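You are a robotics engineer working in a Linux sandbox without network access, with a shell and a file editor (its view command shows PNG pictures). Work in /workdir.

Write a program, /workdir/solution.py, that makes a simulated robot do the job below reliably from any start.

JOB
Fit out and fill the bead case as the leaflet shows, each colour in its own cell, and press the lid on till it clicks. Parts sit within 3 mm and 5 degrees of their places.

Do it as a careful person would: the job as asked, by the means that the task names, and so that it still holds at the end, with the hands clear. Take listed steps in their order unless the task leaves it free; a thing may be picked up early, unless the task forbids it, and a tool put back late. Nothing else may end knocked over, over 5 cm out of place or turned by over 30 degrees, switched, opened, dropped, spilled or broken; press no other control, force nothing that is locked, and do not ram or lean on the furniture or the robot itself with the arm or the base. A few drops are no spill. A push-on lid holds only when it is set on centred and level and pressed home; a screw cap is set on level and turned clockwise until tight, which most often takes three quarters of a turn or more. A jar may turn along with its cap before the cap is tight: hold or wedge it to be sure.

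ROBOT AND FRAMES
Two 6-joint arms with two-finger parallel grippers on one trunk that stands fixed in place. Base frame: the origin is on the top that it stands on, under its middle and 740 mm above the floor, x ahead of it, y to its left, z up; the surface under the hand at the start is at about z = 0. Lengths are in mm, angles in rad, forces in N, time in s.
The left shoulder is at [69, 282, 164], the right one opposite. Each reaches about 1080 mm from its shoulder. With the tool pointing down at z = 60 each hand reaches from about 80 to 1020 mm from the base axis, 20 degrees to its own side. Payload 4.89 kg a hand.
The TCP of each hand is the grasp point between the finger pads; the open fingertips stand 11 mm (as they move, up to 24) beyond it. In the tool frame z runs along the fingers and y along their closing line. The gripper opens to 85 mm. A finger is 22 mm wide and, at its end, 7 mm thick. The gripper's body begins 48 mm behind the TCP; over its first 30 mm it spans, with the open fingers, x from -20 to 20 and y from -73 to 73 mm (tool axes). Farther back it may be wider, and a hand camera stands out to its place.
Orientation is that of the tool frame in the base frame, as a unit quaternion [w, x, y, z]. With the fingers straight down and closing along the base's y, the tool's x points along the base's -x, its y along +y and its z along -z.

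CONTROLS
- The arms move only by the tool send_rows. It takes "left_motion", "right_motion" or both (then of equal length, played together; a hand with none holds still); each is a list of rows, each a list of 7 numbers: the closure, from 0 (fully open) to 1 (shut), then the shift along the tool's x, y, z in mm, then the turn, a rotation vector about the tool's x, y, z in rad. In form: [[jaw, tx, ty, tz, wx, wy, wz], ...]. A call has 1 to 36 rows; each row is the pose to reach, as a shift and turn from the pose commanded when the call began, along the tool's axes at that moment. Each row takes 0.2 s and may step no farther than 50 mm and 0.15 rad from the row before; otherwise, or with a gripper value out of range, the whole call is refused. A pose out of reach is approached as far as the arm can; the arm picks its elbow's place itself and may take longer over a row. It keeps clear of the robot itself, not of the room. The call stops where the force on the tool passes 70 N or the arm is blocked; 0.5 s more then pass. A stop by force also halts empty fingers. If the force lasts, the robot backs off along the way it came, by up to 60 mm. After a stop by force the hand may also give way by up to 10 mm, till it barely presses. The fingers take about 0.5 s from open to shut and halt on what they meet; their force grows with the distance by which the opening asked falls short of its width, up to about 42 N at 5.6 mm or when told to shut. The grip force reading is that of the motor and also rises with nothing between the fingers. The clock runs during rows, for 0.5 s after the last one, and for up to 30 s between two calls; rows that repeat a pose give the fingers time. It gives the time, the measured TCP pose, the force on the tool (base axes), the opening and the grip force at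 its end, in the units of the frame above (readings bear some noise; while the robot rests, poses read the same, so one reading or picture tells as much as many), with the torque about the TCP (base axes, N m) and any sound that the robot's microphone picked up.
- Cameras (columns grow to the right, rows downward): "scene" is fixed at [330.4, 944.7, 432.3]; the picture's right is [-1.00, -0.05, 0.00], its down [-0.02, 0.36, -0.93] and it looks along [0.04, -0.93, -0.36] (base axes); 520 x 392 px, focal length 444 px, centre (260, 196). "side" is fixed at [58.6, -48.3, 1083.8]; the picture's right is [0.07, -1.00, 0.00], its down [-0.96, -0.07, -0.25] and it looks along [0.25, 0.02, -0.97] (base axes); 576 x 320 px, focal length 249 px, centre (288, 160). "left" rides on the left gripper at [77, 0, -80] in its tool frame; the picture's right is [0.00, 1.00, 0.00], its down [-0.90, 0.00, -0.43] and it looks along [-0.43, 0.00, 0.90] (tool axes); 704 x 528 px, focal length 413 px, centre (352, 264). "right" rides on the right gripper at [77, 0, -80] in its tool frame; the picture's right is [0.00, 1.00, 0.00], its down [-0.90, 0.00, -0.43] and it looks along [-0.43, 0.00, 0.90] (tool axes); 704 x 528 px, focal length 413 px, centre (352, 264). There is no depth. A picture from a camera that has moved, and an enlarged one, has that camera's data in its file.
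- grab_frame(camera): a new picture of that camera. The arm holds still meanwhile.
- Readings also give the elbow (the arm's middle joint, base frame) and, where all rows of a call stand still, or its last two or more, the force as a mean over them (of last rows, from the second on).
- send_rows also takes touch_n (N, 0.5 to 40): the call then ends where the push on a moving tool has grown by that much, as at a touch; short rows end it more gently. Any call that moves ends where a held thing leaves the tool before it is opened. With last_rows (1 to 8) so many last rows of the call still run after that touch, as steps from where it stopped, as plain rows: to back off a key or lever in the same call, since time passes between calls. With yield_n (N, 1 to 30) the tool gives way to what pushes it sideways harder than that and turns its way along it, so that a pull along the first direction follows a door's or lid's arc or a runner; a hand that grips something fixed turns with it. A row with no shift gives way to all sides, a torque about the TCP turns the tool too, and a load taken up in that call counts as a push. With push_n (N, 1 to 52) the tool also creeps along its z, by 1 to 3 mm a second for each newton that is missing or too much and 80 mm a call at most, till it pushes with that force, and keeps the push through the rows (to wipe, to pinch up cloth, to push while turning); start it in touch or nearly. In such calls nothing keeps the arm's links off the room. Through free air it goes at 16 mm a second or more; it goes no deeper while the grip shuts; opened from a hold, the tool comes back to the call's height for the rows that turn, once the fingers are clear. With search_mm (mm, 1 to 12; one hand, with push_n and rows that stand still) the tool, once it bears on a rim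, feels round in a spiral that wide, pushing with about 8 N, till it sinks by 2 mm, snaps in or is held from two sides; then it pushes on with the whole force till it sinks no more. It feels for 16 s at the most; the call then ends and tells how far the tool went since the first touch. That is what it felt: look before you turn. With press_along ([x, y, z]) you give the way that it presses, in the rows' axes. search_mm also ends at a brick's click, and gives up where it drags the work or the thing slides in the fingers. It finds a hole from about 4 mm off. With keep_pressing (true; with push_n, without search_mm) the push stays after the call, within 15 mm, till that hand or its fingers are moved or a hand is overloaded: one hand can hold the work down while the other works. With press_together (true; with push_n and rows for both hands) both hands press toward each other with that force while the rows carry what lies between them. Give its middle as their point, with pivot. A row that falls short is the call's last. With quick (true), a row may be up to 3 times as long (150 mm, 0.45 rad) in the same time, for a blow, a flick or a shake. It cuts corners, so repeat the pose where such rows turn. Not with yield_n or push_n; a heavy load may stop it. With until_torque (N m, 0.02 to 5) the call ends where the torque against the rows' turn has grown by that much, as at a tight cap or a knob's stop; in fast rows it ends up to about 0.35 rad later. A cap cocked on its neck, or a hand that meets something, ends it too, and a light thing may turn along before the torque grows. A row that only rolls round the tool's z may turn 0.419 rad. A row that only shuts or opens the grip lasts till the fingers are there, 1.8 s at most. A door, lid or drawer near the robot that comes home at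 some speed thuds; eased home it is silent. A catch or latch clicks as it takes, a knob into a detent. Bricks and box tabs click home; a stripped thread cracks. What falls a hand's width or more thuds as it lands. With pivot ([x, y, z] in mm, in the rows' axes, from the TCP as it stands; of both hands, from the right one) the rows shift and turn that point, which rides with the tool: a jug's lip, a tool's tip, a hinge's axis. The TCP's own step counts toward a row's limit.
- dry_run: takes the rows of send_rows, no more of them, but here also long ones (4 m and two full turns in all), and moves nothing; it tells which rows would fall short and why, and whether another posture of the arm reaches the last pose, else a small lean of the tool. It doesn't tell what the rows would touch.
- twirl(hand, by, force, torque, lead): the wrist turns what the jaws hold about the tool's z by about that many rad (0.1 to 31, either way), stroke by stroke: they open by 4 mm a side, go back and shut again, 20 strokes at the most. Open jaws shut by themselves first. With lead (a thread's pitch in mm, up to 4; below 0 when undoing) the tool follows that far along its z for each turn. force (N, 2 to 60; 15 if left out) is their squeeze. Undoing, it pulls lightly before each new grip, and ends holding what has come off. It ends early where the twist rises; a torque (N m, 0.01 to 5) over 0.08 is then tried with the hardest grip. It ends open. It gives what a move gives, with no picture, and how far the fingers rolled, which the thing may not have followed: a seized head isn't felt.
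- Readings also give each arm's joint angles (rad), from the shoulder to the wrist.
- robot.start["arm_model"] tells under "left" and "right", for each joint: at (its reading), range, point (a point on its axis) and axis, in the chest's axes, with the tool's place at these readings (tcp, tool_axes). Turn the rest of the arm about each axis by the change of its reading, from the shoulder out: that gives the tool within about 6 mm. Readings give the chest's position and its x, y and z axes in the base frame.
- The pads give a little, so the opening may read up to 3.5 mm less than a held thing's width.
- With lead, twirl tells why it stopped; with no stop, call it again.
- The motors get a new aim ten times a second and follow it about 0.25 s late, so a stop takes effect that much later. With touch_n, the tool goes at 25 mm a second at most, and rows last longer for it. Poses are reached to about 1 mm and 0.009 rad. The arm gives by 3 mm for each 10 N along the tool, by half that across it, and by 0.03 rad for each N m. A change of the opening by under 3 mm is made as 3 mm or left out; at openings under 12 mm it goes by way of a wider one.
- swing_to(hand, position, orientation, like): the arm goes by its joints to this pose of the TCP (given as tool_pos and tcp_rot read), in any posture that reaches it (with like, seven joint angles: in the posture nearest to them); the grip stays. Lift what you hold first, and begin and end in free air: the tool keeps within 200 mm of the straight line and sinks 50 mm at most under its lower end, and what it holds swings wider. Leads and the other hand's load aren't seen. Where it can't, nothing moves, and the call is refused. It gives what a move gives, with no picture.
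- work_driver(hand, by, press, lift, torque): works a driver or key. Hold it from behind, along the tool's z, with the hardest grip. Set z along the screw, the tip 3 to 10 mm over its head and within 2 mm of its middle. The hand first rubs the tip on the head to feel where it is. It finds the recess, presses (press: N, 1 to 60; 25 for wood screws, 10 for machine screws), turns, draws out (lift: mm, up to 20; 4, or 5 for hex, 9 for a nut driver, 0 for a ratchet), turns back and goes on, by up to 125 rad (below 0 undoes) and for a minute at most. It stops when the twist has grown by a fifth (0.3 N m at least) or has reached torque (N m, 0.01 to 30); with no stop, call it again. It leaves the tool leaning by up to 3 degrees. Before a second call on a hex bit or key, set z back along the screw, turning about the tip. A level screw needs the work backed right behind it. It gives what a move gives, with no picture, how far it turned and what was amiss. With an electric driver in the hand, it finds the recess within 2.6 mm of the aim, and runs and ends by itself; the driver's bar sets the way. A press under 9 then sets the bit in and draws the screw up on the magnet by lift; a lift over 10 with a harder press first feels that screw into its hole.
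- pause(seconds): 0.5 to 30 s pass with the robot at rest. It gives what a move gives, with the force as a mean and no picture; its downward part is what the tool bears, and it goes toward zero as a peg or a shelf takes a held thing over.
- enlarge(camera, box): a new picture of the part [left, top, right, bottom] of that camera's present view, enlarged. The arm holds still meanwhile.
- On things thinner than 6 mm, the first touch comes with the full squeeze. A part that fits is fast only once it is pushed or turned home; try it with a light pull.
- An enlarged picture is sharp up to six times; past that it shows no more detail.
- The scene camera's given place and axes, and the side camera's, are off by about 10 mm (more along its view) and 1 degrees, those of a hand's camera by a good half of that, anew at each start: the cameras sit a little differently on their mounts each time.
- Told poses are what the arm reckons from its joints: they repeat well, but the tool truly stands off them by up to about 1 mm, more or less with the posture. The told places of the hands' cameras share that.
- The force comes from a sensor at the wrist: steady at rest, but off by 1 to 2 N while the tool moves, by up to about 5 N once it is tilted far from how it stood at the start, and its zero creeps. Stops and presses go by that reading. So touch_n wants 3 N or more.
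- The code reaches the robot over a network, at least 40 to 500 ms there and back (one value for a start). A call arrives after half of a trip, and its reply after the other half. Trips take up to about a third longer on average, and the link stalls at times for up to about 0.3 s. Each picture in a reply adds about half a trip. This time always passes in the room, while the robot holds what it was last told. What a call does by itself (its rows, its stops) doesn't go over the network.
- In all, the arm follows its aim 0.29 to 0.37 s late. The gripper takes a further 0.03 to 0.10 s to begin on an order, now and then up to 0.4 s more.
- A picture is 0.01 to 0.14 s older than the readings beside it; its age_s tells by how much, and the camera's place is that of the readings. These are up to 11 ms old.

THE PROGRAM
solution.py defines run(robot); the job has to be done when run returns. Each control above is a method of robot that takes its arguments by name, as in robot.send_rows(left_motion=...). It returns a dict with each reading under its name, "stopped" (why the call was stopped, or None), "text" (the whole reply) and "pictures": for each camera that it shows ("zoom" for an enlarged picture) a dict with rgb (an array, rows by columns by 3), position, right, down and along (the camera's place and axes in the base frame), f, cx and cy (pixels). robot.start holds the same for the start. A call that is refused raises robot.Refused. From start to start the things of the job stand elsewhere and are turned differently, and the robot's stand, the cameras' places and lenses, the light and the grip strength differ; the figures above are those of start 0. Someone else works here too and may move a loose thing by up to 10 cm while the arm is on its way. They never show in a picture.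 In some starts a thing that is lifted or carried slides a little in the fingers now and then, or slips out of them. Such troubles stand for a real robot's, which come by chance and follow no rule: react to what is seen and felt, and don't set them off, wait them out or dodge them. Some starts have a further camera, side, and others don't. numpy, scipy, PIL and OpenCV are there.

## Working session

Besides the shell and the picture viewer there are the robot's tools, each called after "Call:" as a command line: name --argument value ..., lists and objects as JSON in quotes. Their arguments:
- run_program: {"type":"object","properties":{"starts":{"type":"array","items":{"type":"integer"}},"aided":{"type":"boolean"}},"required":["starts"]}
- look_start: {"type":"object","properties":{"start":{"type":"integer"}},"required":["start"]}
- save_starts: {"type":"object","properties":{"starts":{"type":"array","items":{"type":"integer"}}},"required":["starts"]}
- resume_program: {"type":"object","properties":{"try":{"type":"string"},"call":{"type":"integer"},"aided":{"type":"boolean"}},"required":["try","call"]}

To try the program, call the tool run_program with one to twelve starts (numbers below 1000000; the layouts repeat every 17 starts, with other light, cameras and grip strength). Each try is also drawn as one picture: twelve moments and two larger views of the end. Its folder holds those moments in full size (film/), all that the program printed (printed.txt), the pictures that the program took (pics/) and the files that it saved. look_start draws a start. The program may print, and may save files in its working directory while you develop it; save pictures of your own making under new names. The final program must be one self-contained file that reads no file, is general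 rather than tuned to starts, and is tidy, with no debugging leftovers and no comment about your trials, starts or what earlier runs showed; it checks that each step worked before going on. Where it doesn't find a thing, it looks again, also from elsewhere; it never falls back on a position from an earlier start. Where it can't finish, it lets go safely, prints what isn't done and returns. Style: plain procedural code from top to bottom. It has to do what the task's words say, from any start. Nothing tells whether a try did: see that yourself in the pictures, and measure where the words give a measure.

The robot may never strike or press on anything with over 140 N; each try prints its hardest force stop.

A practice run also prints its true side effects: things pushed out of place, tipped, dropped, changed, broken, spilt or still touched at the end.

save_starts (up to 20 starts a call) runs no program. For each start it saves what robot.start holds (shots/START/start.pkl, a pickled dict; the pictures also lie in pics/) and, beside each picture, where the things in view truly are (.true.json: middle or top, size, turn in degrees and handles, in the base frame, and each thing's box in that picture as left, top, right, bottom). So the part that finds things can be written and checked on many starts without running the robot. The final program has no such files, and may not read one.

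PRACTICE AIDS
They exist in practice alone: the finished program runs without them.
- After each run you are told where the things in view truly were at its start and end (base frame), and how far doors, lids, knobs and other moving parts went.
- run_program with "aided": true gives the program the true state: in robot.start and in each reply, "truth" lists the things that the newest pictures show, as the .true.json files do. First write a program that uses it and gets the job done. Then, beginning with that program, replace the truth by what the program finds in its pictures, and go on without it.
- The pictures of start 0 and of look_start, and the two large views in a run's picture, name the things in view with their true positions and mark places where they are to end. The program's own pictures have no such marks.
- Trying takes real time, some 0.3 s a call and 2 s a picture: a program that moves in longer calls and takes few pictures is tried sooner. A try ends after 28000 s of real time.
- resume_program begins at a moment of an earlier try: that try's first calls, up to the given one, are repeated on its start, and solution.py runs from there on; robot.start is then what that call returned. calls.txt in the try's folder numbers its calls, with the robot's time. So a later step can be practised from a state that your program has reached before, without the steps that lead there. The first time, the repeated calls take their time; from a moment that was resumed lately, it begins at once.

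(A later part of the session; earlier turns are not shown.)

```bash
cd /workdir && ls runs | tail -20 && wc -l src/*.py && cat dev/ev.sh
```

```text
019_start24
019_start25
019_start26
020_start17
020_start18
020_start20
020_start21
021_start19
021_start27
021_start28
021_start29
021_start30
021_start31
021_start32
022_start19
022_start27
022_start28
022_start29
022_start31
022_start32
    80 src/10_head.py
   256 src/20_arm.py
    94 src/25_parts.py
   263 src/30_see.py
   281 src/40_find.py
   279 src/50_plan.py
   602 src/60_job.py
   231 src/aided_main.py
    46 src/dev_trace.py
    43 src/lab_drop.py
    29 src/test_drop.py
  2204 total
#!/bin/bash
# dev/ev.sh run [from-pattern] [count]
f=/workdir/runs/$1/trace.txt; n=1; [ -n "$2" ] && n=$(grep -n -- "$2" $f | head -1 | cut -d: -f1)
sed -n "$n,\$p" $f | grep -a "^==\|SITS\|JAM\|DRY\|^grasp\|LOST\|SEARCH\|FOUND\|^fallen\|MEET\|RESULT\|passed its\|Trace\|^MISS\|^SWUNG\|^DRAG\|^REST\|^CASE\|^DROP\|^RSS\|^in hand.*XX" | sed 's/divider/d/; s/, 0\.0/, 0/g; s/, -0\.0/, 0/g' | cut -c1-${W:-135} | head -${3:-80}
```

```bash
cd /workdir && cat src/10_head.py src/20_arm.py src/25_parts.py
```

```text
"""Fit out and fill the bead case as its leaflet shows, then press the lid on.

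Lengths are in mm.  A hand's pose is [x, y, z, yaw, pitch, roll] with the angles in degrees;
at zero angles the fingers point down and close along y.  A thing's pose has the same form.
The case's own x runs along it to the right and its y from the label to the ribbed back wall.
"""
from itertools import islice

import cv2
import numpy as np
from scipy.optimize import least_squares
from scipy.spatial.transform import Rotation

HANDS = ("left", "right")
SIDE = {"left": 1, "right": -1}
OTHER = {"left": "right", "right": "left"}
DOWN = np.diag([-1.0, 1.0, -1.0])
UP = np.array([0.0, 0.0, 1.0, 0.0, 0.0, 0.0])

state = {}


# ---------------------------------------------------------------- geometry

def pose(x, y, z, yaw=0.0, pitch=0.0, roll=0.0):
    return np.array([x, y, z, yaw, pitch, roll], float)


def axes(p):
    a, b, c = np.radians(p[3:6])
    ca, sa, cb, sb, cc, sc = np.cos(a), np.sin(a), np.cos(b), np.sin(b), np.cos(c), np.sin(c)
    return np.array([[ca * cb, ca * sb * sc - sa * cc, ca * sb * cc + sa * sc],
                     [sa * cb, sa * sb * sc + ca * cc, sa * sb * cc - ca * sc],
                     [-sb, cb * sc, cb * cc]])


def pose_of(position, matrix):
    pitch = np.arctan2(-matrix[2, 0], np.hypot(matrix[0, 0], matrix[1, 0]))
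    angles = [np.arctan2(matrix[1, 0], matrix[0, 0]), pitch, np.arctan2(matrix[2, 1], matrix[2, 2])]
    if np.cos(pitch) < 1e-6:
        angles = [np.arctan2(-matrix[0, 1], matrix[1, 1]), pitch, 0.0]
    return np.r_[position, np.degrees(angles)]


def to_world(p, points):
    return np.asarray(points, float) @ axes(p).T + p[:3]


def to_local(p, points):
    return (np.asarray(points, float) - p[:3]) @ axes(p)


def compose(a, b):
    return pose_of(to_world(a, b[:3]), axes(a) @ axes(b))


def inverse(p):
    return pose_of(-p[:3] @ axes(p), axes(p).T)


def wrap(angle, period=360.0):
    return (angle + period / 2) % period - period / 2


def apart(a, b):
    return float(np.hypot(a[0] - b[0], a[1] - b[1]))


def tilt(p):
    return np.degrees(np.arccos(np.clip(axes(p)[2, 2], -1, 1)))


def backed_off(p, distance):
    return np.r_[to_world(p, [0, 0, distance]), p[3:]]


def tip_reach(opening):
    """How far the fingertips stand beyond the TCP at this opening."""
    return np.interp(opening, [0, 17, 34, 47, 59, 72, 85], [23.8, 24.0, 23.1, 21.5, 19.0, 15.5, 11.0])


# ---------------------------------------------------------------- reach

# Spheres that enclose a hand, in the axes of its pose: x, y, z, radius.
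HAND_SPHERES = np.array([[0, 44, 0, 17], [0, -44, 0, 17], [0, 54, 45, 25], [0, -54, 45, 25], [0, 0, 90, 53],
                         [0, 0, 130, 53], [0, 0, 180, 42], [0, 0, 242, 53], [-82, 0, 102, 22]], float)
LEAFLET_TOP, LEAFLET_HALF = 250.0, 212.0
MAST = [([33, 0, 0], [-2, 0, 78], 33), ([4, 0, 100], [-104, 0, 500], 15)]


def arm_posture(hand, p):
    """Inverse kinematics of the elbow-up arm: its joint angles and joint places, or None."""
    side, turn = SIDE[hand], axes(p)
    base = np.array([60.0, 420.0 * side, 164.0])
    wrist = p[:3] + 242 * turn[:, 2]
    span = apart(wrist, base)
    if span < 140:
        return None
    heading = np.arctan2(wrist[1] - base[1], wrist[0] - base[0]) + side * np.arcsin(134 / span)
    ahead = np.array([np.cos(heading), np.sin(heading), 0])
    across = np.array([-ahead[1], ahead[0], 0])
    link = np.cross(across, turn[:, 2])
    bend = np.linalg.norm(link)
    if bend < 0.3:
        return None
    link /= bend
    middle = wrist - 100 * link
    inner = middle + 127 * side * across
    out, rise = (inner - base) @ ahead, inner[2] - base[2]
    cos_elbow = (out ** 2 + rise ** 2 - 425 ** 2 - 392 ** 2) / (2 * 425 * 392)
    if abs(cos_elbow) > 0.98:
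        return None
    elbow = np.arccos(cos_elbow)
    shoulder = np.arctan2(out, rise) - np.arctan2(392 * np.sin(elbow), 425 + 392 * cos_elbow)
    nod = shoulder + elbow + np.arctan2(link[2], link @ ahead)
    spin = np.arctan2(np.cross(link, turn[:, 0]) @ turn[:, 2], link @ turn[:, 0])
    if elbow > 2.84 or shoulder < -1.6 or not -1.1 < nod < 4.7 or abs(spin) > 3.0:
        return None
    inward = -side * across
    upper = 425 * (np.sin(shoulder) * ahead + [0, 0, np.cos(shoulder)])
    links = [(base * [1, 1, 0], base + [0, 0, 8], 95), (base, base + 139 * inward, 85),
             (base + 138 * inward, base + 138 * inward + upper, 55)]
    return {"yaw": np.degrees(heading + spin), "wrist": [middle, inner], "links": links}


def distance_to_segment(points, a, b):
    a, b = np.asarray(a, float), np.asarray(b, float)
    share = np.clip((points - a) @ (b - a) / max((b - a) @ (b - a), 1e-9), 0, 1)
    return np.linalg.norm(points - a - share[:, None] * (b - a), axis=1)


def spheres_of(hand, p):
    """The middles and the radii of spheres that enclose the hand and what it holds."""
    spheres = np.vstack([HAND_SPHERES, state["load"][hand]])
    return to_world(p, spheres[:, :3]), spheres[:, 3]


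def clearance(hand, p):
    """The least gap between the hand and the robot's own body, with the other arm parked."""
    arm = arm_posture(hand, p)
    if arm is None:
        return -100.0
    points, radii = spheres_of(hand, p)
    points, radii = np.vstack([points, arm["wrist"]]), np.r_[radii, 53, 53]
    links = arm["links"] + PARKED_LINKS[OTHER[hand]] + MAST + state["shun"][hand]
    return float(min((distance_to_segment(points, a, b) - radius - radii).min() for a, b, radius in links))


def leaflet_gaps(points):
    """How far each point lies from the leaflet, which leans back at the table's far side, its neighbours and the wall."""
    (foot, middle), (x, y, z) = state["leaflet"], np.moveaxis(points, -1, 0)
    beside = np.minimum(np.abs(y - middle) - LEAFLET_HALF - 8, 480 - np.abs(y))
    return np.minimum(np.maximum.reduce([(foot - x) * 0.8 + z * 0.6, z - LEAFLET_TOP, beside]), foot + 190 - x)


def room(hand, p):
    """The least gap between the hand and the leaflets."""
    points, radii = spheres_of(hand, p)
    return float((leaflet_gaps(points) - radii).min())


def lowest(hand, p):
    """The height of the lowest point of the hand and of what it holds, should that sag in the fingers."""
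    points, radii = spheres_of(hand, p)
    radii[len(HAND_SPHERES):] += state["sag"][hand]
    return float(min((points[:, 2] - radii).min(), to_world(p, [0, 0, -19])[2] - 10))


def parked(hand):
    return pose(400, 480 * SIDE[hand], 340)


PARKED_LINKS = {hand: arm_posture(hand, parked(hand))["links"] for hand in HANDS}


def unwound(hand, p):
    """The same pose with the yaw counted the way the wrist has to turn to it."""
    arm = arm_posture(hand, p)
    p = np.array(p, float)
    if arm is not None:
        p[3] = arm["yaw"] + wrap(p[3] - arm["yaw"])
    return p


def steps(start, poses, stride=40.0):
    """Poses along the way, close enough together to be rows."""
    out = []
    for goal in poses:
        change = goal - start
        count = int(max(np.linalg.norm(change[:3]) / stride, np.abs(change[3:]).sum() / 7.5)) + 1
        out += [start + change * (i + 1) / count for i in range(count)]
        start = goal
    return out


def routes(hand, start, goal):
    """Ways to the goal that go no lower than their lower end, the plainest of the clear ones first."""
    level = max(start[2], goal[2])
    ways = [[goal]]
    for x, y, z in ((330, 150, level), (330, 150, level + 70), (400, 250, level + 40), (280, 30, level + 40),
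                    (380, 100, max(level, 260))):
        at = [x, y * SIDE[hand], z]
        leave, arrive = np.r_[at, start[3:]], np.r_[at, goal[3:]]
        ways += [[(leave + arrive) / 2, goal], [leave, arrive, goal],
                 [leave, leave * [1, 1, 1, 1, 0, 0], arrive * [1, 1, 1, 1, 0, 0], arrive, goal]]
    needs = [(measure, min(enough, measure(hand, start) - 4, measure(hand, goal) - 4))
             for measure, enough in ((clearance, 15), (room, 20), (lowest, 58))]
    rest = []
    for way in ways:
        path = steps(start, way)
        lack = max(need - min(measure(hand, p) for p in path) for measure, need in needs)
        if lack <= 0:
            yield way
        else:
            rest.append((lack, way))
    for lack, way in sorted(rest, key=lambda entry: entry[0])[:3]:
        if lack < 20:
            yield way


# ---------------------------------------------------------------- motion

def measured(hand):
    reply = state["reply"]
    w, x, y, z = reply[hand + "_tcp_rot"]
    return pose_of(reply[hand + "_tool_pos"], Rotation.from_quat([x, y, z, w]).as_matrix() @ DOWN)


def opening(hand):
    return state["reply"][hand + "_opening"]


def rows_for(hand, poses):
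    """Rows that take the hand from the pose now commanded through these poses."""
    origin = state["commanded"][hand]
    tool = axes(origin) @ DOWN
    closure = float(np.clip(1 - state["jaw"][hand] / 85, 0, 1))
    rows, last = [], np.zeros(3)
    for p in poses:
        turn = Rotation.from_matrix(tool.T @ axes(p) @ DOWN).as_rotvec()
        long_way = turn * (1 - 2 * np.pi / max(np.linalg.norm(turn), 1e-9))
        last = long_way if np.linalg.norm(long_way - last) < np.linalg.norm(turn - last) and turn.any() else turn
        rows.append([closure, *((p[:3] - origin[:3]) @ tool), *last])
    return rows


def batches(start, poses):
    """Split a row of poses into calls that are short enough and turn by less than half a turn."""
    batch = []
    for p in poses:
        if len(batch) == 36 or (batch and np.abs(p[3:] - start[3:]).sum() > 160):
            yield batch
            start, batch = batch[-1], []
        batch.append(p)
    yield batch


def resync(hand):
    """Take the pose where the hand stands as the commanded one."""
    now = measured(hand)
    now[3] = state["at"][hand][3] + wrap(now[3] - state["at"][hand][3])
    state["commanded"][hand] = state["at"][hand] = now


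def move(hand, poses, stride=30.0, rest=0, **options):
    """Go straight through the poses.  Returns why the hand stopped early, or None."""
    path = steps(state["at"][hand], poses, stride)
    for batch in batches(state["at"][hand], path + path[-1:] * rest):
        reply = state["reply"] = state["robot"].send_rows(**{hand + "_motion": rows_for(hand, batch)}, **options)
        trace("move", hand, batch[-1], reply)
        line = steps(state["at"][hand], batch, 0.3) if "on the row's line" in reply["text"] else batch[-1:]
        misses = [np.linalg.norm(p[:3] - measured(hand)[:3]) for p in line]
        state["at"][hand] = state["commanded"][hand] = line[int(np.argmin(misses))]
        short = "out of reach" in reply["text"] or min(misses) > 15
        if short or "is now the measured" in reply["text"]:
            resync(hand)
            state["commanded"][OTHER[hand]] = measured(OTHER[hand])
        if short or reply["stopped"]:
            return reply["stopped"] or "out of reach"
    return None


def settle(hand, goal):
    """Go to a pose in free air and take out what the arm falls short of it."""
    stop = move(hand, [goal], rest=1)
    for _ in range(2):
        error = compose(inverse(goal), measured(hand))
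        if stop or (np.abs(error[:3]).max() < 0.55 and np.abs(error[3:]).max() < 0.35):
            break
        state["commanded"][hand] = measured(hand)
        stop = move(hand, [goal], rest=1)
    return stop


def in_reach(hand, poses):
    """Ask the robot whether it could go through these poses."""
    path = steps(state["at"][hand], poses, 60.0)
    picks = np.unique(np.linspace(0, len(path) - 1, min(len(path), 36)).round().astype(int))
    try:
        reply = state["robot"].dry_run(**{hand + "_motion": rows_for(hand, [path[i] for i in picks])})
    except state["robot"].Refused as refusal:
        note("DRY refused", refusal)
        return False
    if "short" in reply["text"]:
        note("DRY", state["at"][hand], poses[-1], reply["text"][reply["text"].find("("):][:160])
    return "short" not in reply["text"]


def travel(hand, goal):
    """Go through free air to a pose above the things on the table.  Returns why not, or None."""
    goal = unwound(hand, goal)
    for way in islice(routes(hand, state["at"][hand], goal), 5):
        if in_reach(hand, way):
            return move(hand, way, rest=1)
    return "no way"


def grip(hand, width):
    state["jaw"][hand] = width
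    return move(hand, [state["at"][hand]], rest=2)


def park(hand):
    """Take a hand out of the other one's way.  Returns whether it is."""
    def there():
        return np.linalg.norm(measured(hand)[:3] - parked(hand)[:3]) < 20

    for _ in range(3):
        if there():
            break
        rise = 200 - state["at"][hand][2]
        if rise > 0 and clearance(hand, state["at"][hand] + UP * rise) > 10:
            move(hand, [state["at"][hand] + UP * rise])
        if travel(hand, parked(hand)) == "no way":
            move(hand, [(state["at"][hand] * 3 + parked(hand)) / 4], stride=10)
    return there()


# ---------------------------------------------------------------- the parts

def block(x, y, low, high, corner=0.0, centre=(0, 0)):
    """The corners of an upright block with these half sizes, rounded as seen from above."""
    turns = np.radians([0, 30, 60, 90] if corner else [0])
    ring = [(sx * (x - corner + corner * np.cos(t)), sy * (y - corner + corner * np.sin(t)))
            for sx in (-1, 1) for sy in (-1, 1) for t in turns]
    return np.array([[u + centre[0], v + centre[1], z] for u, v in ring for z in (low, high)], float)


def drum(radius, low, high):
    turns = np.linspace(0, 2 * np.pi, 48, endpoint=False)
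    return np.array([[radius * np.cos(t), radius * np.sin(t), z] for t in turns for z in (low, high)])


# Half sizes.  A part's pose is that of its middle, with its x along it and its z up when it stands.
HALF = {"case": (93, 71, 26), "long divider": (89.5, 1.5, 15), "short divider": (54, 1.5, 15),
        "pot": (17, 17, 21), "clip box": (83, 10, 20), "lid": (96.5, 74.5, 19), "rack": (48, 74, 6)}


def kind_of(name):
    return next(kind for kind in HALF if kind in name)


def upper_face(p, solid):
    """The corners of the block's face that looks up in this pose."""
    up = axes(p)[2]
    axis = np.argmax(np.abs(up))
    heights = solid[:, axis] * np.sign(up[axis])
    return solid[heights > heights.max() - 0.01]


def shape_of(name, p, eye):
    """The coloured solids by which a part in this pose is recognised from a place given in its own axes."""
    kind = kind_of(name)
    x, y, z = HALF[kind]
    if kind == "case":
        body = np.vstack([block(x, y, -z, z - 1.2, 3), block(x - 0.9, y - 0.9, z - 0.2, z - 0.1, 2)])
        mouth = block(x - 3, y - 3, z - 0.8, z + 20)
        return [(name, body, z - 0.6, 1.2)] + ([("not rim", mouth, z - 0.8, 1.2)] if name == "case" else [])
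    if kind == "rack":
        return [("rack", block(x, y, -z, z))]
    if kind == "pot":
        # When a pot has fallen over, its beads blur or hide the cap's lower rim.
        return [(name.split()[0], np.vstack([drum(16.55, 9.6, 20.6), drum(16.1, 9.1, 21)]), 21, 10 if tilt(p) > 45 else 20)]
    if kind == "lid":
        bar = np.vstack([block(41, 6.9, 12, 17), block(43, 5, 12, 17), block(41, 5, 10, 19)])
        return [("handle", bar)] + [("handle", block(5, 6, -8, 10, centre=(side * 37.5, 0)), -8, 1.2) for side in (-1, 1)]
    if kind == "clip box":
        caps = [upper_face(p, block(6.5, y, -z, z, centre=(side * 76.5, 0))) for side in (-1, 1)]
        return [("white", block(x, y - 0.5, 0.5 - z, z - 0.5))] + [("bright", cap) for cap in caps]
    plate = np.vstack([block(x - 3, y, -z, z), block(x, y, 3 - z, z - 3)])
    long, standing = kind == "long divider", abs(axes(p)[2, 2]) > 0.9
    if standing and abs(eye[1]) < 6:
        return [("white", plate)] if long else [("grey", plate[plate[:, 2] > 0]), ("dark", plate, 3 - z, 1.2)]
    if standing:
        top = upper_face(p, block(x - 0.5, y, -z, z))
        return [("white", top)] if long else [("grey", top), ("dark", plate)]
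    return [("white" if long else "grey", plate)]


def blocks_of(name):
    """The blocks that a part is made of: for each its middle and its half sizes."""
    kind = kind_of(name)
    if kind == "lid":
        return [((0, 0, -13.5), (96.5, 74.5, 5.5)), ((0, 0, 5), (43, 7, 14))]
    if kind != "case":
        return [((0, 0, 0), HALF[kind])]
    walls = [((91.5 * side, 0, 0), (1.5, 71, 26)) for side in (-1, 1)]
    walls += [((0, 69.5 * side, 0), (93, 1.5, 26)) for side in (-1, 1)]
    ribs = [((87 * side, y, -5.5), (3, 4.5, 16.5)) for side in (-1, 1) for y in (17, -34)]
    ribs += [((x, 65, -5.5), (4.5, 3, 16.5)) for x in (-45, 0, 45)]
    return [((0, 0, -24), (93, 71, 2))] + walls + ribs


# The leaflet's steps, each with its parts and their places in the case's axes.
COLUMNS = (-67.7, -22.5, 22.5, 67.7)
STEPS = [
    {"long divider 1": pose(0, 16.9, -7), "long divider 2": pose(0, -34.1, -7)},
    {f"short divider {i + 1}": pose(x, 13.1, -7, 90) for i, x in enumerate((-45, 0, 45))},
    {colour + " pot": pose(x, 42.8, -1) for colour, x in zip(("red", "orange", "yellow", "green"), COLUMNS)},
    {colour + " pot": pose(x, -8.5, -1) for colour, x in zip(("teal", "blue", "purple", "pink"), COLUMNS)},
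    {"clip box": pose(0, -54.6, -2)},
    {"lid": pose(0, 0, 37)}]
PLACES = {name: place for step in STEPS for name, place in step.items()}


def where(name):
    """A part's pose as last seen; what is in its place goes with the case."""
    if name in state["seated"]:
        return compose(state["things"]["case"], state["seated"][name])
    return state["things"].get(name)
```

```bash
cd /workdir && cat src/30_see.py src/40_find.py
```

```text
# ---------------------------------------------------------------- pictures

SINE = 0.43
COSINE = np.sqrt(1 - SINE ** 2)
CAMERA_PLACE = np.array([-77.0, 0.0, 80.0])
CAMERA_AXES = np.array([[0, COSINE, SINE], [1, 0, 0], [0, SINE, -COSINE]])


def view_from(hand, picture, width):
    """A picture with the pose and the opening of the hand that took it."""
    u, _, vt = np.linalg.svd(np.array([picture["right"], picture["down"], picture["along"]]).T)
    turn = u @ vt @ CAMERA_AXES.T
    return {"hand": hand, "pose": pose_of(picture["position"] - turn @ CAMERA_PLACE, turn), "opening": width,
            "rgb": np.ascontiguousarray(picture["rgb"]), "f": picture["f"], "maps": {}, "in the way": [],
            "centre": np.array([picture["cx"], picture["cy"]]) - 0.5}


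def camera(view, mount=None):
    """The place and the axes of the camera that took a view."""
    mount = state["mount"][view["hand"]] if mount is None else mount
    turn = axes(view["pose"]) @ CAMERA_AXES
    return to_world(view["pose"], CAMERA_PLACE) + turn @ mount[:3], turn @ axes(mount)


def project(view, points, mount=None):
    """The pixels of these points, and their depths."""
    place, turn = camera(view, mount)
    local = (np.asarray(points, float) - place) @ turn
    depth = np.maximum(local[..., 2], 5.0)
    return local[..., :2] / depth[..., None] * view["f"] + view["centre"], depth


def sample(image, pixels, beyond=0.0):
    """The image's values at these pixels."""
    shape = pixels.shape[:-1]
    flat = np.clip(pixels.reshape(-1, 2), -1e4, 1e4).astype(np.float32)
    grid = np.pad(flat, ((0, -len(flat) % 1024 + 1024), (0, 0))).reshape(-1, 1024, 2)
    values = cv2.remap(image, grid, None, cv2.INTER_LINEAR, borderValue=(beyond,) * 3)
    return values.reshape(-1, *image.shape[2:])[:len(flat)].reshape(*shape, *image.shape[2:]).astype(np.float32)


def cover(view, solids, grow=0):
    """A mask of the pixels that these convex solids cover."""
    mask = np.zeros(view["rgb"].shape[:2], np.uint8)
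    for solid in solids:
        pixels, depth = project(view, solid)
        if depth.max() > 5:
            cv2.fillConvexPoly(mask, cv2.convexHull(np.round(np.clip(pixels, -2e4, 2e4)).astype(np.int32)), 1)
    return cv2.dilate(mask, np.ones((2 * grow + 1,) * 2, np.uint8)) if grow else mask


def finger_solids(p, width):
    """Convex solids that enclose the fingers and their links."""
    tip, half = -tip_reach(width), max(width, 0) / 2
    solids = []
    for side in (-1, 1):
        solids += [block(11.3, 3.7, tip, tip + 38, centre=(0, side * (half + 3.7))),
                   np.vstack([block(7.5, 1, tip + 6, tip + 7, centre=(0, side * (half + 9))),
                              block(7.5, 6.5, tip + 14, tip + 40, centre=(0, side * (half + 7)))]),
                   np.vstack([block(7, 11, tip + 39, tip + 56, 0, (0, side * (half + 13))),
                              block(7, 12, 47, 60, 0, (0, side * (0.3 * half + 48)))])]
    return [to_world(p, solid) for solid in solids]


def hidden(view):
    """Where the view's own fingers, and whatever else was said to be in the way, hide the room."""
    if "hidden" not in view:
        solids = finger_solids(view["pose"], view["opening"]) + view["in the way"]
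        view["hidden"] = cover(view, solids, 3 if state["mount"][view["hand"]].any() else 25)
    return view["hidden"]


# ---------------------------------------------------------------- colours

TABLE_TINT = np.array([1.11, 1.0, 0.82], np.float32)
# For each cap its hue, how far the hue may be off, and the saturation at which the colour begins.
CAPS = {"red": (359, 11, 0.36), "orange": (27, 12, 0.52), "yellow": (49, 9, 0.42), "green": (117, 32, 0.28),
        "teal": (177, 14, 0.33), "blue": (228, 14, 0.33), "purple": (273, 22, 0.24), "pink": (327, 22, 0.2)}


def ramp(values, zero, one):
    return np.clip((values - zero) / (one - zero), 0, 1)


def balance(views):
    """Take one hand's colour balance and brightness from the bare wood in its views."""
    places = np.stack(np.meshgrid(np.arange(170, 460, 6), np.arange(-330, 330, 6), 0), axis=-1).reshape(-1, 3)
    colours = []
    for view in views:
        pixels = project(view, places)[0]
        colours.append(sample(view["rgb"], pixels[sample(hidden(view), pixels, 1.0) < 0.1]))
    colours = np.vstack(colours)
    warmth = (colours[:, 0] - colours[:, 2]) / (colours[:, 0] + colours[:, 2] + 1)
    wood = colours[np.abs(warmth - np.median(warmth)) < 0.04]
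    state["gain"][views[0]["hand"]] = TABLE_TINT / np.median(wood, axis=0)


def likeness(rgb, colour):
    """For each pixel of a balanced picture, from 0 to 1, how well it shows this colour."""
    hue, saturation, value = cv2.split(cv2.cvtColor(rgb, cv2.COLOR_RGB2HSV))
    warmth = (rgb[..., 0] - rgb[..., 2]) / (rgb[..., 0] + rgb[..., 2] + 0.1)
    if colour in CAPS:
        middle, spread, pale = CAPS[colour]
        tinted = ramp(saturation, pale - 0.05, pale + 0.08) * ramp(value, 0.12, 0.22)
        return ramp(np.abs(wrap(hue - middle)), spread + 2, spread - 3) * tinted
    if colour == "case":
        return ramp(warmth, 0.05, -0.16)
    if colour == "not rim":
        return 1 - ramp(warmth, 0.0, -0.25) * ramp(np.log(value + 0.02), -1.1, 0.2)
    if colour == "veiled case":
        return ramp(warmth, 0.06, -0.04)
    if colour == "handle":
        return ramp(warmth, -0.06, -0.26) * ramp(np.abs(hue - 196), 26, 16)
    if colour == "white":
        return ramp(np.abs(warmth - 0.02), 0.2, 0.02) * ramp(value, 0.2, 0.75) * ramp(value, -2.0, 1.4)
    if colour == "bright":
        return ramp(saturation, 0.22, 0.1) * ramp(value, 0.7, 1.35)
    if colour == "rack":
        return ramp(warmth, 0.16, 0.32) * ramp(saturation, 0.75, 0.6)
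    if colour == "grey":
        return ramp(np.abs(warmth), 0.2, 0.04) * ramp(value, 1.15, 0.6)
    if colour == "dark":
        return ramp(np.log(value + 0.02), 0.0, -1.6)
    light = np.log(value + 0.05)
    return ramp(cv2.GaussianBlur(np.abs(light - cv2.GaussianBlur(light, (0, 0), 2)), (0, 0), 1.5), 0.01, 0.08)


def colour_map(view, colour):
    """How well each pixel of a view shows a colour; "busy" stands for fine detail."""
    if colour not in view["maps"]:
        rgb = cv2.GaussianBlur(view["rgb"].astype(np.float32), (0, 0), 0.6) * state["gain"][view["hand"]]
        view["maps"] = dict([*view["maps"].items(), (colour, likeness(rgb, colour).astype(np.float32))][-2:])
    return view["maps"][colour]


# ---------------------------------------------------------------- fitting outlines

def outline(view, p, solid, level=0.0, band=np.inf, spacing=5.0):
    """Points of a convex solid that lie on its outline in a view: in its own axes, as pixels, and their normals.

    Only the points within a band about a level of the solid count.
    """
    pixels, depth = project(view, to_world(p, solid))
    first = cv2.convexHull(pixels.astype(np.float32), returnPoints=False)[:, 0]
    second = np.roll(first, -1)
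    sides = pixels[second] - pixels[first]
    lengths = np.linalg.norm(sides, axis=1) + 1e-9
    corners = len(lengths) <= 8
    counts = np.where(corners & (lengths > 3), np.maximum(lengths / spacing, 4), lengths / spacing)
    ends = np.cumsum(counts)
    along = np.arange(0.5, ends[-1], max(1.0, ends[-1] / 1500))
    k = np.searchsorted(ends, along)
    share = (1 - (ends[k] - along) / counts[k])[:, None]
    near, far = (1 - share) / depth[first[k], None], share / depth[second[k], None]
    points = (solid[first[k]] * near + solid[second[k]] * far) / (near + far)
    at = pixels[first[k]] + sides[k] * share
    normals = np.c_[sides[k, 1], -sides[k, 0]] / lengths[k, None]
    height, width = view["rgb"].shape[:2]
    shown = (at > 4).all(axis=1) & (at < [width - 5, height - 5]).all(axis=1)
    shown &= np.abs(points[:, 2] - level) < band
    for offset in (-2, 2):
        shown &= sample(hidden(view), at + offset * normals) < 0.1
    return points[shown], at[shown], normals[shown]


def find_edges(view, colour, at, normals, reach):
    """Along each normal, how far out the colour ends, and how plainly."""
    offsets = np.arange(-reach - 3, reach + 3.1, 0.5)
    lines = at[:, None] + offsets[:, None] * normals[:, None]
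    profile = sample(colour_map(view, colour), lines, np.nan)
    profile[sample(hidden(view), lines) > 0.5] = np.nan
    count = len(offsets) - 12
    steps_down = sum(profile[:, 6 - i:6 - i + count] - profile[:, 6 + i:6 + i + count] for i in (1, 2, 3, 4, 5)) / 5
    steps_down = np.nan_to_num(steps_down)
    best = np.argmax(steps_down * (1 - 0.35 * (offsets[6:-6] / reach) ** 2), axis=1)
    found, strength = offsets[6:-6][best], steps_down[np.arange(len(at)), best]
    close = np.arange(-3, 3.1, 0.5)
    rgb = sample(view["rgb"], at[:, None] + (found[:, None] + close)[..., None] * normals[:, None])
    rgb = rgb / (rgb.mean(axis=2, keepdims=True) + 10) ** (0.0 if colour in ("white", "bright", "grey", "dark", "not rim") else 0.7)
    inside, outside = rgb[:, :3].mean(axis=1), rgb[:, -3:].mean(axis=1)
    change = inside - outside
    share = np.einsum("ijk,ik->ij", rgb[:, 3:-3] - outside[:, None], change) / ((change ** 2).sum(axis=1)[:, None] + 1e-6)
    return found + np.clip(np.clip(share, -0.1, 1.1).sum(axis=1) * 0.5 - 1.75, -1.2, 1.2), strength


def match(views, name, p, reach):
    """For each view the model's outline points, the pixels where the outline was found, and the normals."""
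    matches, shown = [], 0
    for view in views:
        for colour, *solid in shape_of(name, p, to_local(p, camera(view)[0])):
            points, at, normals = outline(view, p, *solid)
            shown += len(points)
            if len(points):
                offset, strength = find_edges(view, colour, at, normals, reach)
                clear = strength > 0.2
                matches.append((view, points[clear], (at + offset[:, None] * normals)[clear], normals[clear]))
    return matches, shown


def misfit(matches, p, mount=None):
    errors = [((project(view, to_world(p, points), mount)[0] - found) * normals).sum(axis=1)
              for view, points, found, normals in matches]
    return np.concatenate(errors + [[]])


def fit(views, name, guess, doubt, reaches=(12, 5, 3), frame=None):
    """Move a part from the guess onto its outline in the views.

    doubt gives how far the pose may be off: along its heading, across it and up, and in yaw, pitch and roll;
    with a frame, along and about that frame's axes.
    Returns the pose and the share of the visible outline that was found there.
    """
    doubt = np.asarray(doubt, float)
    free = np.flatnonzero(doubt)
    change, support = np.zeros(len(free)), 0.0
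    frame = guess * [1, 1, 1, 1, 0, 0] if frame is None else frame
    within = compose(inverse(frame), guess)

    def moved(values):
        step = np.zeros(6)
        step[free] = values
        return compose(compose(frame, step), within)

    for reach in reaches:
        matches, shown = match(views, name, moved(change), reach)
        if sum(len(entry[1]) for entry in matches) < 10:
            return moved(change), 0.0
        scale = max(0.6, reach / 5)

        def residuals(values):
            errors = misfit(matches, moved(values))
            return np.r_[errors / (1 + (errors / scale) ** 2) ** 0.3, 1.5 * values / doubt[free]]

        change = least_squares(residuals, change, diff_step=None, x_scale=1.0, max_nfev=12, ftol=1e-4).x
        support = np.count_nonzero(np.abs(misfit(matches, moved(change))) < 1.3) / max(shown, 20)
    return moved(change), support


def calibrate(views, guess):
    """Find how one hand's camera sits on its mount, from views of the case.  Returns the case's pose and the support."""
    hand = views[0]["hand"]
    values, support = np.r_[state["mount"][hand], guess[[0, 1, 3]]], 0.0
    doubt = np.array([8, 8, 15, 1, 1, 1])

    def case(values):
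        return pose(values[6], values[7], guess[2], values[8])

    for reach in (30, 14, 6, 3, 3):
        matches, shown = match(views, "case", case(values), reach)
        scale = max(0.5, reach / 4)

        def residuals(values):
            errors = misfit(matches, case(values), values[:6])
            return np.r_[errors / (1 + (errors / scale) ** 2) ** 0.3, values[:6] / doubt]

        values = least_squares(residuals, values, x_scale="jac", max_nfev=20, ftol=1e-5).x
        state["mount"][hand] = values[:6]
        support = np.count_nonzero(np.abs(misfit(matches, case(values))) < 1.3) / max(shown, 20)
        for view in views:
            view.pop("hidden", None)
    return case(values), support


# ---------------------------------------------------------------- finding things

TABLE_EDGE, TABLE_SIDE = -45, 620


def plan_view(views, colour, height, middle, size, step):
    """How well each point of a square on a level shows a colour, over all views that see it."""
    corner = np.array([middle[0] - step * (size // 2), middle[1] - step * (size // 2), height])
    total, weight = np.zeros((2, size, size), np.float32)
    ticks = np.arange(size, dtype=np.float32)
    for view in views:
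        place, turn = camera(view)
        local = np.array([turn[0] * step, turn[1] * step, (corner - place) @ turn]).T
        lens = np.array([[view["f"], 0, view["centre"][0]], [0, view["f"], view["centre"][1]], [0, 0, 1]])
        layers = np.dstack([colour_map(view, colour), np.ones_like(hidden(view))]) * (1 - hidden(view))[..., None]
        layers = cv2.warpPerspective(layers, lens @ local, (size, size), flags=cv2.INTER_LINEAR | cv2.WARP_INVERSE_MAP)
        depth = local[2, 0] * ticks + local[2, 1] * ticks[:, None] + local[2, 2]
        share = (depth > 20) * 300 / np.maximum(depth, 150)
        total += share * layers[..., 0]
        weight += share * layers[..., 1]
    return total / (weight + 0.2)


def scan(views, colour, height, half, middle, span, count=1):
    """The poses on a level where a rectangle of this colour stands out most, the best first."""
    step = float(np.clip(half[1] / 3, 1.5, 5))
    size = 2 * int((span + half[0]) / step) + 1
    plan = plan_view(views, colour, height, middle, size, step)
    long, wide = (max(1, int(2 * length / step - 1) | 1) for length in half[:2])
    gap = 2
    best, best_yaw = np.full((2, size, size), -1, np.float32)
    stride = 180 if half[0] == half[1] else np.clip(np.degrees(half[1] / half[0]), 2, 6)
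    for yaw in np.arange(0, 180, stride):
        turn = cv2.getRotationMatrix2D((size // 2, size // 2), yaw, 1)
        turned = cv2.warpAffine(plan, turn, (size, size))
        sides, ends = cv2.blur(turned, (long, 3)), cv2.blur(turned, (5, wide))
        beside = [np.roll(sides, way * (wide // 2 + gap + 1), axis=0) for way in (-1, 1)]
        beyond = [np.roll(ends, way * (long // 2 + gap + 2), axis=1) for way in (-1, 1)]
        score = cv2.blur(turned, (long, wide)) - 0.7 * np.maximum(*beside) - 0.3 * np.maximum(*beyond)
        score = cv2.warpAffine(score, turn, (size, size), flags=cv2.INTER_LINEAR | cv2.WARP_INVERSE_MAP)
        best_yaw[score > best] = yaw
        best = np.maximum(best, score)
    x, y = np.meshgrid(*[middle[i] + step * (np.arange(size) - size // 2) for i in (0, 1)])
    covered = (leaflet_gaps(np.dstack([x, y, 0 * x])) < -12) | (x > state["leaflet"][0] + 150)
    best[(np.hypot(x - middle[0], y - middle[1]) > span) | (x < TABLE_EDGE) | (np.abs(y) > TABLE_SIDE) | covered] = -1
    found = []
    while len(found) < count and best.max() > 0.04:
        at = np.unravel_index(np.argmax(best), best.shape)
        p = pose(x[at], y[at], height, best_yaw[at])
        found.append((best[at], p))
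        local = np.abs(to_local(p, np.dstack([x, y, np.full_like(x, height)])))
        best[(local[..., 0] < 1.5 * half[0]) & (local[..., 1] < half[1] + 10)] = -1
    return found


def leaflet_foot(views):
    """How far ahead the leaflet begins, less a margin, and where its middle is."""
    whiteness = plan_view(views, "white", 0, (520, 0), 281, 3.0)
    ahead = whiteness[100:200].mean(axis=0)
    foot = 110 + int(np.argmax([ahead[i:i + 6].mean() - ahead[i - 6:i].mean() for i in range(110, 190)]))
    across = np.convolve(whiteness[:, foot + 3:foot + 9].mean(axis=1), np.ones(int(LEAFLET_HALF / 1.5)), "same")
    return 520 + 3 * (foot - 140) - 8, 3 * (int(np.argmax(across)) - 140)


def agreement(views, name, p):
    """The share of the part's outline that is found at this pose, in the three views that show it best."""
    shares = []
    for view in views:
        matches, shown = match([view], name, p, 3)
        shares.append(np.count_nonzero(np.abs(misfit(matches, p)) < 1.3) / max(shown, 15))
    return float(np.mean(sorted(shares)[-3:]))


def shows(views, colour, p, points, facing=None):
    """How well these points of a part show a colour, in the views that see them from the side they face."""
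    values = []
    for view in views:
        if facing is None or (to_local(p, camera(view)[0]) - np.mean(points, axis=0)) @ facing > 25:
            pixels = project(view, to_world(p, points))[0]
            values += list(sample(colour_map(view, colour), pixels)[sample(hidden(view), pixels, 1.0) < 0.1])
    return float(np.mean(values)) if values else 0.0


def standing_seeds(views, name, middle, span, count):
    """Poses at which the part may stand the right way up."""
    kind = kind_of(name)
    colour, height, half, centre = {
        "case": ("case", 45, (93, 71), 26), "rack": ("rack", 12, (48, 74), 6),
        "long divider": ("white", 34, (89.5, 1.5), 19), "short divider": ("grey", 34, (54, 1.5), 19),
        "pot": (name.split()[0], 41, (15, 15), 21), "clip box": ("white", 40, (83, 10), 20),
        "lid": ("handle", 37, (43, 7), 19)}[kind]
    return [p + UP * (centre - height) for _, p in scan(views, colour, height, half, middle, span, count)]


def bar_contrast(views, colour, half, middles, turns, margin):
    """How well bars of these half sizes, with these middles and axes, stand out in a colour."""
    way, total, weight = turns[:, :, 0], 0.0, 0.0
    for view in views:
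        side = np.cross(way, middles - camera(view)[0])
        side /= np.linalg.norm(side, axis=1, keepdims=True)
        width = np.abs(np.einsum("ni,nij->nj", side, turns))[:, 1:] @ half[1:]
        pairs = [[(along * (half[0] - 4), sign * np.maximum(width - margin, 0)), (along * (half[0] - 4), sign * (width + margin))]
                 for along in np.linspace(-1, 1, 9) for sign in (-1, 1)]
        pairs += [[(sign * (half[0] - margin - 2), across * width), (sign * (half[0] + margin + 2), across * width)]
                  for across in (-0.5, 0, 0.5) for sign in (-1, 1)]
        pixels = project(view, [[middles + u * way + v[:, None] * side for u, v in pair] for pair in pairs])[0]
        values, seen = sample(colour_map(view, colour), pixels), 1 - sample(hidden(view), pixels, 1.0).max(axis=1)
        total += ((values[:, 0] - 0.85 * values[:, 1]) * seen).sum(axis=0)
        weight += (0.6 + 0.4 * seen).sum(axis=0)
    return total / weight


def settle_bar(views, colour, half, seed):
    """From a rough seed, the pose in any tilt in which a bar stands out most, and how well it does."""
    chance = np.random.default_rng(0)
    poses = seed + chance.normal(size=(1500, 6)) * [12, 12, 12, 7, 16, 0]
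    poses[:, 5] = chance.uniform(-90, 90, len(poses))
    for margin in (7, 6, 5, 4, 3.5, 3, 2.5, 2, 2, 2):
        turns = Rotation.from_euler("ZYX", poses[:, 3:], degrees=True).as_matrix()
        sunk = np.maximum(np.abs(turns[:, 2]) @ half - poses[:, 2] - 1, 0)
        scores = bar_contrast(views, colour, half, poses[:, :3], turns, margin) - 0.03 * sunk
        best = poses[np.argsort(-scores)[:40]]
        parents = best[chance.integers(0, len(best), (3, 600))]
        jitter = chance.normal(size=(600, 6)) * [0.4, 0.4, 0.4, 0.25, 0.4, 1.5] * margin
        poses = np.vstack([best, parents[0] + 0.5 * (parents[1] - parents[2]) + jitter])
    return scores.max(), best[0]


def fallen_seeds(views, name, middle, span):
    """Poses at which the part may lie or lean."""
    kind = kind_of(name)
    if kind == "pot":
        caps = [seed for height in range(8, 90, 9) for seed in scan(views, name.split()[0], height, (11, 11), middle, span, 3)]
        caps = [cap for _, cap in sorted(caps, key=lambda seed: -seed[0])]
        caps = [cap for i, cap in enumerate(caps) if all(np.linalg.norm(cap[:3] - better[:3]) > 22 for better in caps[:i])]
        leans = [(0, 0)] + [(yaw, 90) for yaw in range(0, 360, 45)] + [(yaw, 45) for yaw in range(0, 360, 90)]
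        seeds = [compose(pose(*cap[:3], yaw, pitch), pose(0, 0, -15)) for cap in caps[:3] for yaw, pitch in leans]
        # What stands out may also be the beads in a pot that lies on the table.
        return seeds + [fit(views, name, beads + pose(0, 0, 0, yaw, 90), (10, 10, 0, 20, 0, 0), (22, 12))[0]
                        for _, beads in scan(views, name.split()[0], 17, (11, 11), middle, span, 3) for yaw in range(0, 360, 45)]
    colour, half = {"short divider": ("grey", HALF[kind]), "lid": ("handle", (43, 7, 4.5))}.get(kind, ("white", HALF[kind]))
    seeds, bars = [], []
    for height in (4, 18, 32, 46, 60, 80):
        seeds += scan(views, colour, height, (half[0], max(7, 0.7 * half[2])), middle, span, 2)
    for _, seed in sorted(seeds, key=lambda entry: -entry[0])[:7]:
        bars.append(settle_bar(views, colour, np.array(half, float), seed))
    bars = [bar for _, bar in sorted(bars, key=lambda entry: -entry[0])[:4]]
    if kind == "lid":
        return [compose(bar * [1, 1, 1, 1, 1, 0], compose(pose(0, 0, 0, roll=roll), pose(0, 0, -14.5)))
                for bar in bars[:2] for roll in (0, -20, 20)]
    return bars


def at_rest(views, name, p):
    """The pose, made exact if it is close to one in which the part stands or lies level on the table or the rack."""
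    up, half = axes(p)[2], HALF[kind_of(name)]
    if kind_of(name) == "pot":
        # A pot's turn about its own axis doesn't matter.
        axis = axes(p)[:, 2]
        p = pose(*p[:3], np.degrees(np.arctan2(axis[1], axis[0])), tilt(p))
        up = axes(p)[2]
    axis = np.argmax(np.abs(up))
    levels = half[axis] + np.array([0, 4, 12])
    level = levels[np.argmin(np.abs(levels - p[2]))]
    if abs(up[axis]) < np.cos(np.radians(12)) or abs(level - p[2]) > 3 or abs(up[0]) * half[0] > 4 > axis > 0:
        return p
    exact = pose(p[0], p[1], level, p[3], *np.round(p[4:] / 90) * 90)
    return fit(views, name, exact, (3, 3, 0, 0 if kind_of(name) == "pot" and axis == 2 else 3, 0, 0), (4, 3))[0]


def unclaimed(name, p):
    """Whether no other known part stands at this place."""
    return all(gaps(p[None, :3], other, where(other))[0] > 1
               for other in state["things"] if other not in (name, "case", "rack")) or name in ("case", "rack")


def streaks(views, p, places, heights, pitch):
    """How plainly a part's broad face differs, at these places and heights, from what lies to either side."""
    points = np.array([[[[x + shift + side, 0, z] for side in (-pitch, 0, pitch)] for z in heights]
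                       for x in places for shift in (-1.5, 0, 1.5)])
    values = []
    for view in views:
        eye = to_local(p, camera(view)[0])
        if abs(eye[1]) > 0.15 * np.linalg.norm(eye):
            pixels = project(view, to_world(p, points + [0, 1.5 * np.sign(eye[1]), 0]))[0]
            left, middle, right = np.moveaxis(np.log(sample(cv2.GaussianBlur(view["rgb"], (0, 0), 0.8), pixels) + 15), 2, 0)
            contrast = np.linalg.norm(middle - (left + right) / 2, axis=2) - 0.5 * np.linalg.norm(left - right, axis=2)
            contrast = np.clip(contrast, 0, 0.5) * (sample(hidden(view), pixels, 1.0).max(axis=2) < 0.1)
            values.append(contrast.mean(axis=1).reshape(-1, 3).max(axis=1).mean())
    return float(np.mean(values)) if values else 0.0


def marks(views, name, p):
    """How well the views show the part's notches, ribs, label or filling where they are in this pose."""
    kind = kind_of(name)
    if kind == "case":
        ribs = [[x + side, 65, z] for x in (-45, 0, 45) for side in (-3, 3) for z in (0, 8)]
        label = [[x, -72, z] for x in (-12, 0, 12) for z in (-3, 0, 3)]
        return shows(views, "busy", p, ribs, [0, -1, 0]) + 0.5 * shows(views, "white", p, label, [0, -1, 0])
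    if kind == "short divider":
        return streaks(views, p, (-47.2, 4), (-2.5, -4, -5.5) if abs(axes(p)[2, 2]) > 0.97 else (-3, -6, -9, -12), 4.5)
    if kind == "long divider":
        return streaks(views, p, (-45, 0, 45), (3, 6, 9, 12), 4.5)
    if kind == "clip box":
        # The clips lie on the box's floor and leave a gap under its top.
        return streaks(views, p, range(-60, 61, 5), (-16, -17, -18), 2) + 0.2 * axes(p)[2, 2]
    return shows(views, "busy", p, drum(8, -15, -5)[::7]) - (to_world(p, [0, 0, -21])[2] < -5)


def right_way_round(views, name, p):
    """Of the poses with the same outline, the one in which the part's marks are where they belong."""
    kind = kind_of(name)
    if kind in ("rack", "lid"):
        return p
    turns = [pose(0, 0, 0), pose(0, 0, 30, 0, 180) if kind == "pot" else pose(0, 0, 0, 180)]
    if kind not in ("pot", "case"):
        turns += [compose(turn, pose(0, 0, 0, roll=180)) for turn in turns]
    return max((compose(p, turn) for turn in turns), key=lambda q: marks(views, name, q) + 0.03 * axes(q)[2, 2])


def locate(views, name, middle, span):
    """The pose in which the part stands within a span of this place, or None."""
    enough = 0.62 if kind_of(name) == "short divider" else 0.42
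    for guess in standing_seeds(views, name, middle, span, 5):
        p = fit(views, name, guess, (6, 6, 0, 3, 0, 0), (9, 4, 3))[0]
        if unclaimed(name, p) and agreement(views, name, p) > enough:
            return p if kind_of(name) == "pot" else right_way_round(views, name, p)
    return None


def blank_out_lookalikes(views, name):
    """Have the views leave out the known parts that could be mistaken for this one."""
    kinds = ("long divider", "clip box") if kind_of(name) in ("long divider", "clip box") else ("short divider",)
    if kind_of(name) in kinds:
        others = [(kind_of(other), where(other)) for other in state["things"] if other != name and kind_of(other) in kinds]
        for view in views:
            view["in the way"] = [to_world(p, block(*HALF[kind][:2], 8 - HALF[kind][2], HALF[kind][2])) for kind, p in others]
            view.pop("hidden", None)


def upturned(views, name, middle, span):
    """How plainly a pot stands on its cap, which then shows as a sickle under the beads; and its pose."""
    colour, best = name.split()[0], (0.0, None)
    around = np.stack(np.meshgrid(*[np.arange(-24, 25, 1.5)] * 2, 0, 0), axis=-1).reshape(-1, 4)[:, :3]
    for _, blob in [seed for height in (-10, 15, 37) for seed in scan(views, colour, height, (11, 11), middle, span, 3)]:
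        places, total, weight = around + blob[:3] * [1, 1, 0], 0.0, 0.6
        for view in views:
            eye = camera(view)[0] - places
            turns = np.arctan2(eye[:, 1], eye[:, 0]) + np.radians([-36, -18, 0, 18, 36])[:, None]
            outward = np.stack([np.cos(turns), np.sin(turns), 0 * turns], axis=-1)
            pixels = project(view, [places + radius * outward + [0, 0, z] for radius, z in ((16.5, 5), (16.5, 10), (19, 0))])[0]
            values = sample(colour_map(view, colour), pixels).mean(axis=1)
            share = (1 - sample(hidden(view), pixels, 1.0).max(axis=(0, 1))) * ramp(np.hypot(*eye[:, :2].T) / eye[:, 2], 0.2, 0.5)
            total, weight = total + share * (values[:2].mean(axis=0) - values[2]), weight + share
        p = pose(*places[np.argmax(total / weight), :2], 21, 0, 180)
        beads = drum(7, -18, -14)
        if abs(p[1]) < 480 and shows(views, "busy", p, beads) > 0.3:
            best = max(best, ((total / weight).max() + 0.3 * shows(views, colour, p, beads), p), key=lambda entry: entry[0])
    return best


def locate_fallen(views, name, middle, span):
    """The pose in which the part stands, lies or leans within a span of this place, or None."""
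    blank_out_lookalikes(views, name)
    found = []
    for guess in standing_seeds(views, name, middle, span, 2) + fallen_seeds(views, name, middle, span):
        p = fit(views, name, guess, (6, 6, 6, 10, 15, 15) if kind_of(name) == "pot" else (5, 5, 5, 3, 3, 8), (9, 5, 3, 3))[0]
        if unclaimed(name, p):
            found.append((agreement(views, name, p), p))
    share, p = max(found, key=lambda entry: entry[0], default=(0, None))
    note("fallen", name, share, p)
    if kind_of(name) == "pot" and share < 0.68:
        plainness, on_cap = upturned(views, name, middle, span)
        note("upturned", plainness, on_cap)
        if plainness > 0.45:
            return on_cap
    if share < (0.55 if kind_of(name) == "pot" else 0.4):
        return None
    return at_rest(views, name, right_way_round(views, name, at_rest(views, name, p)))
```

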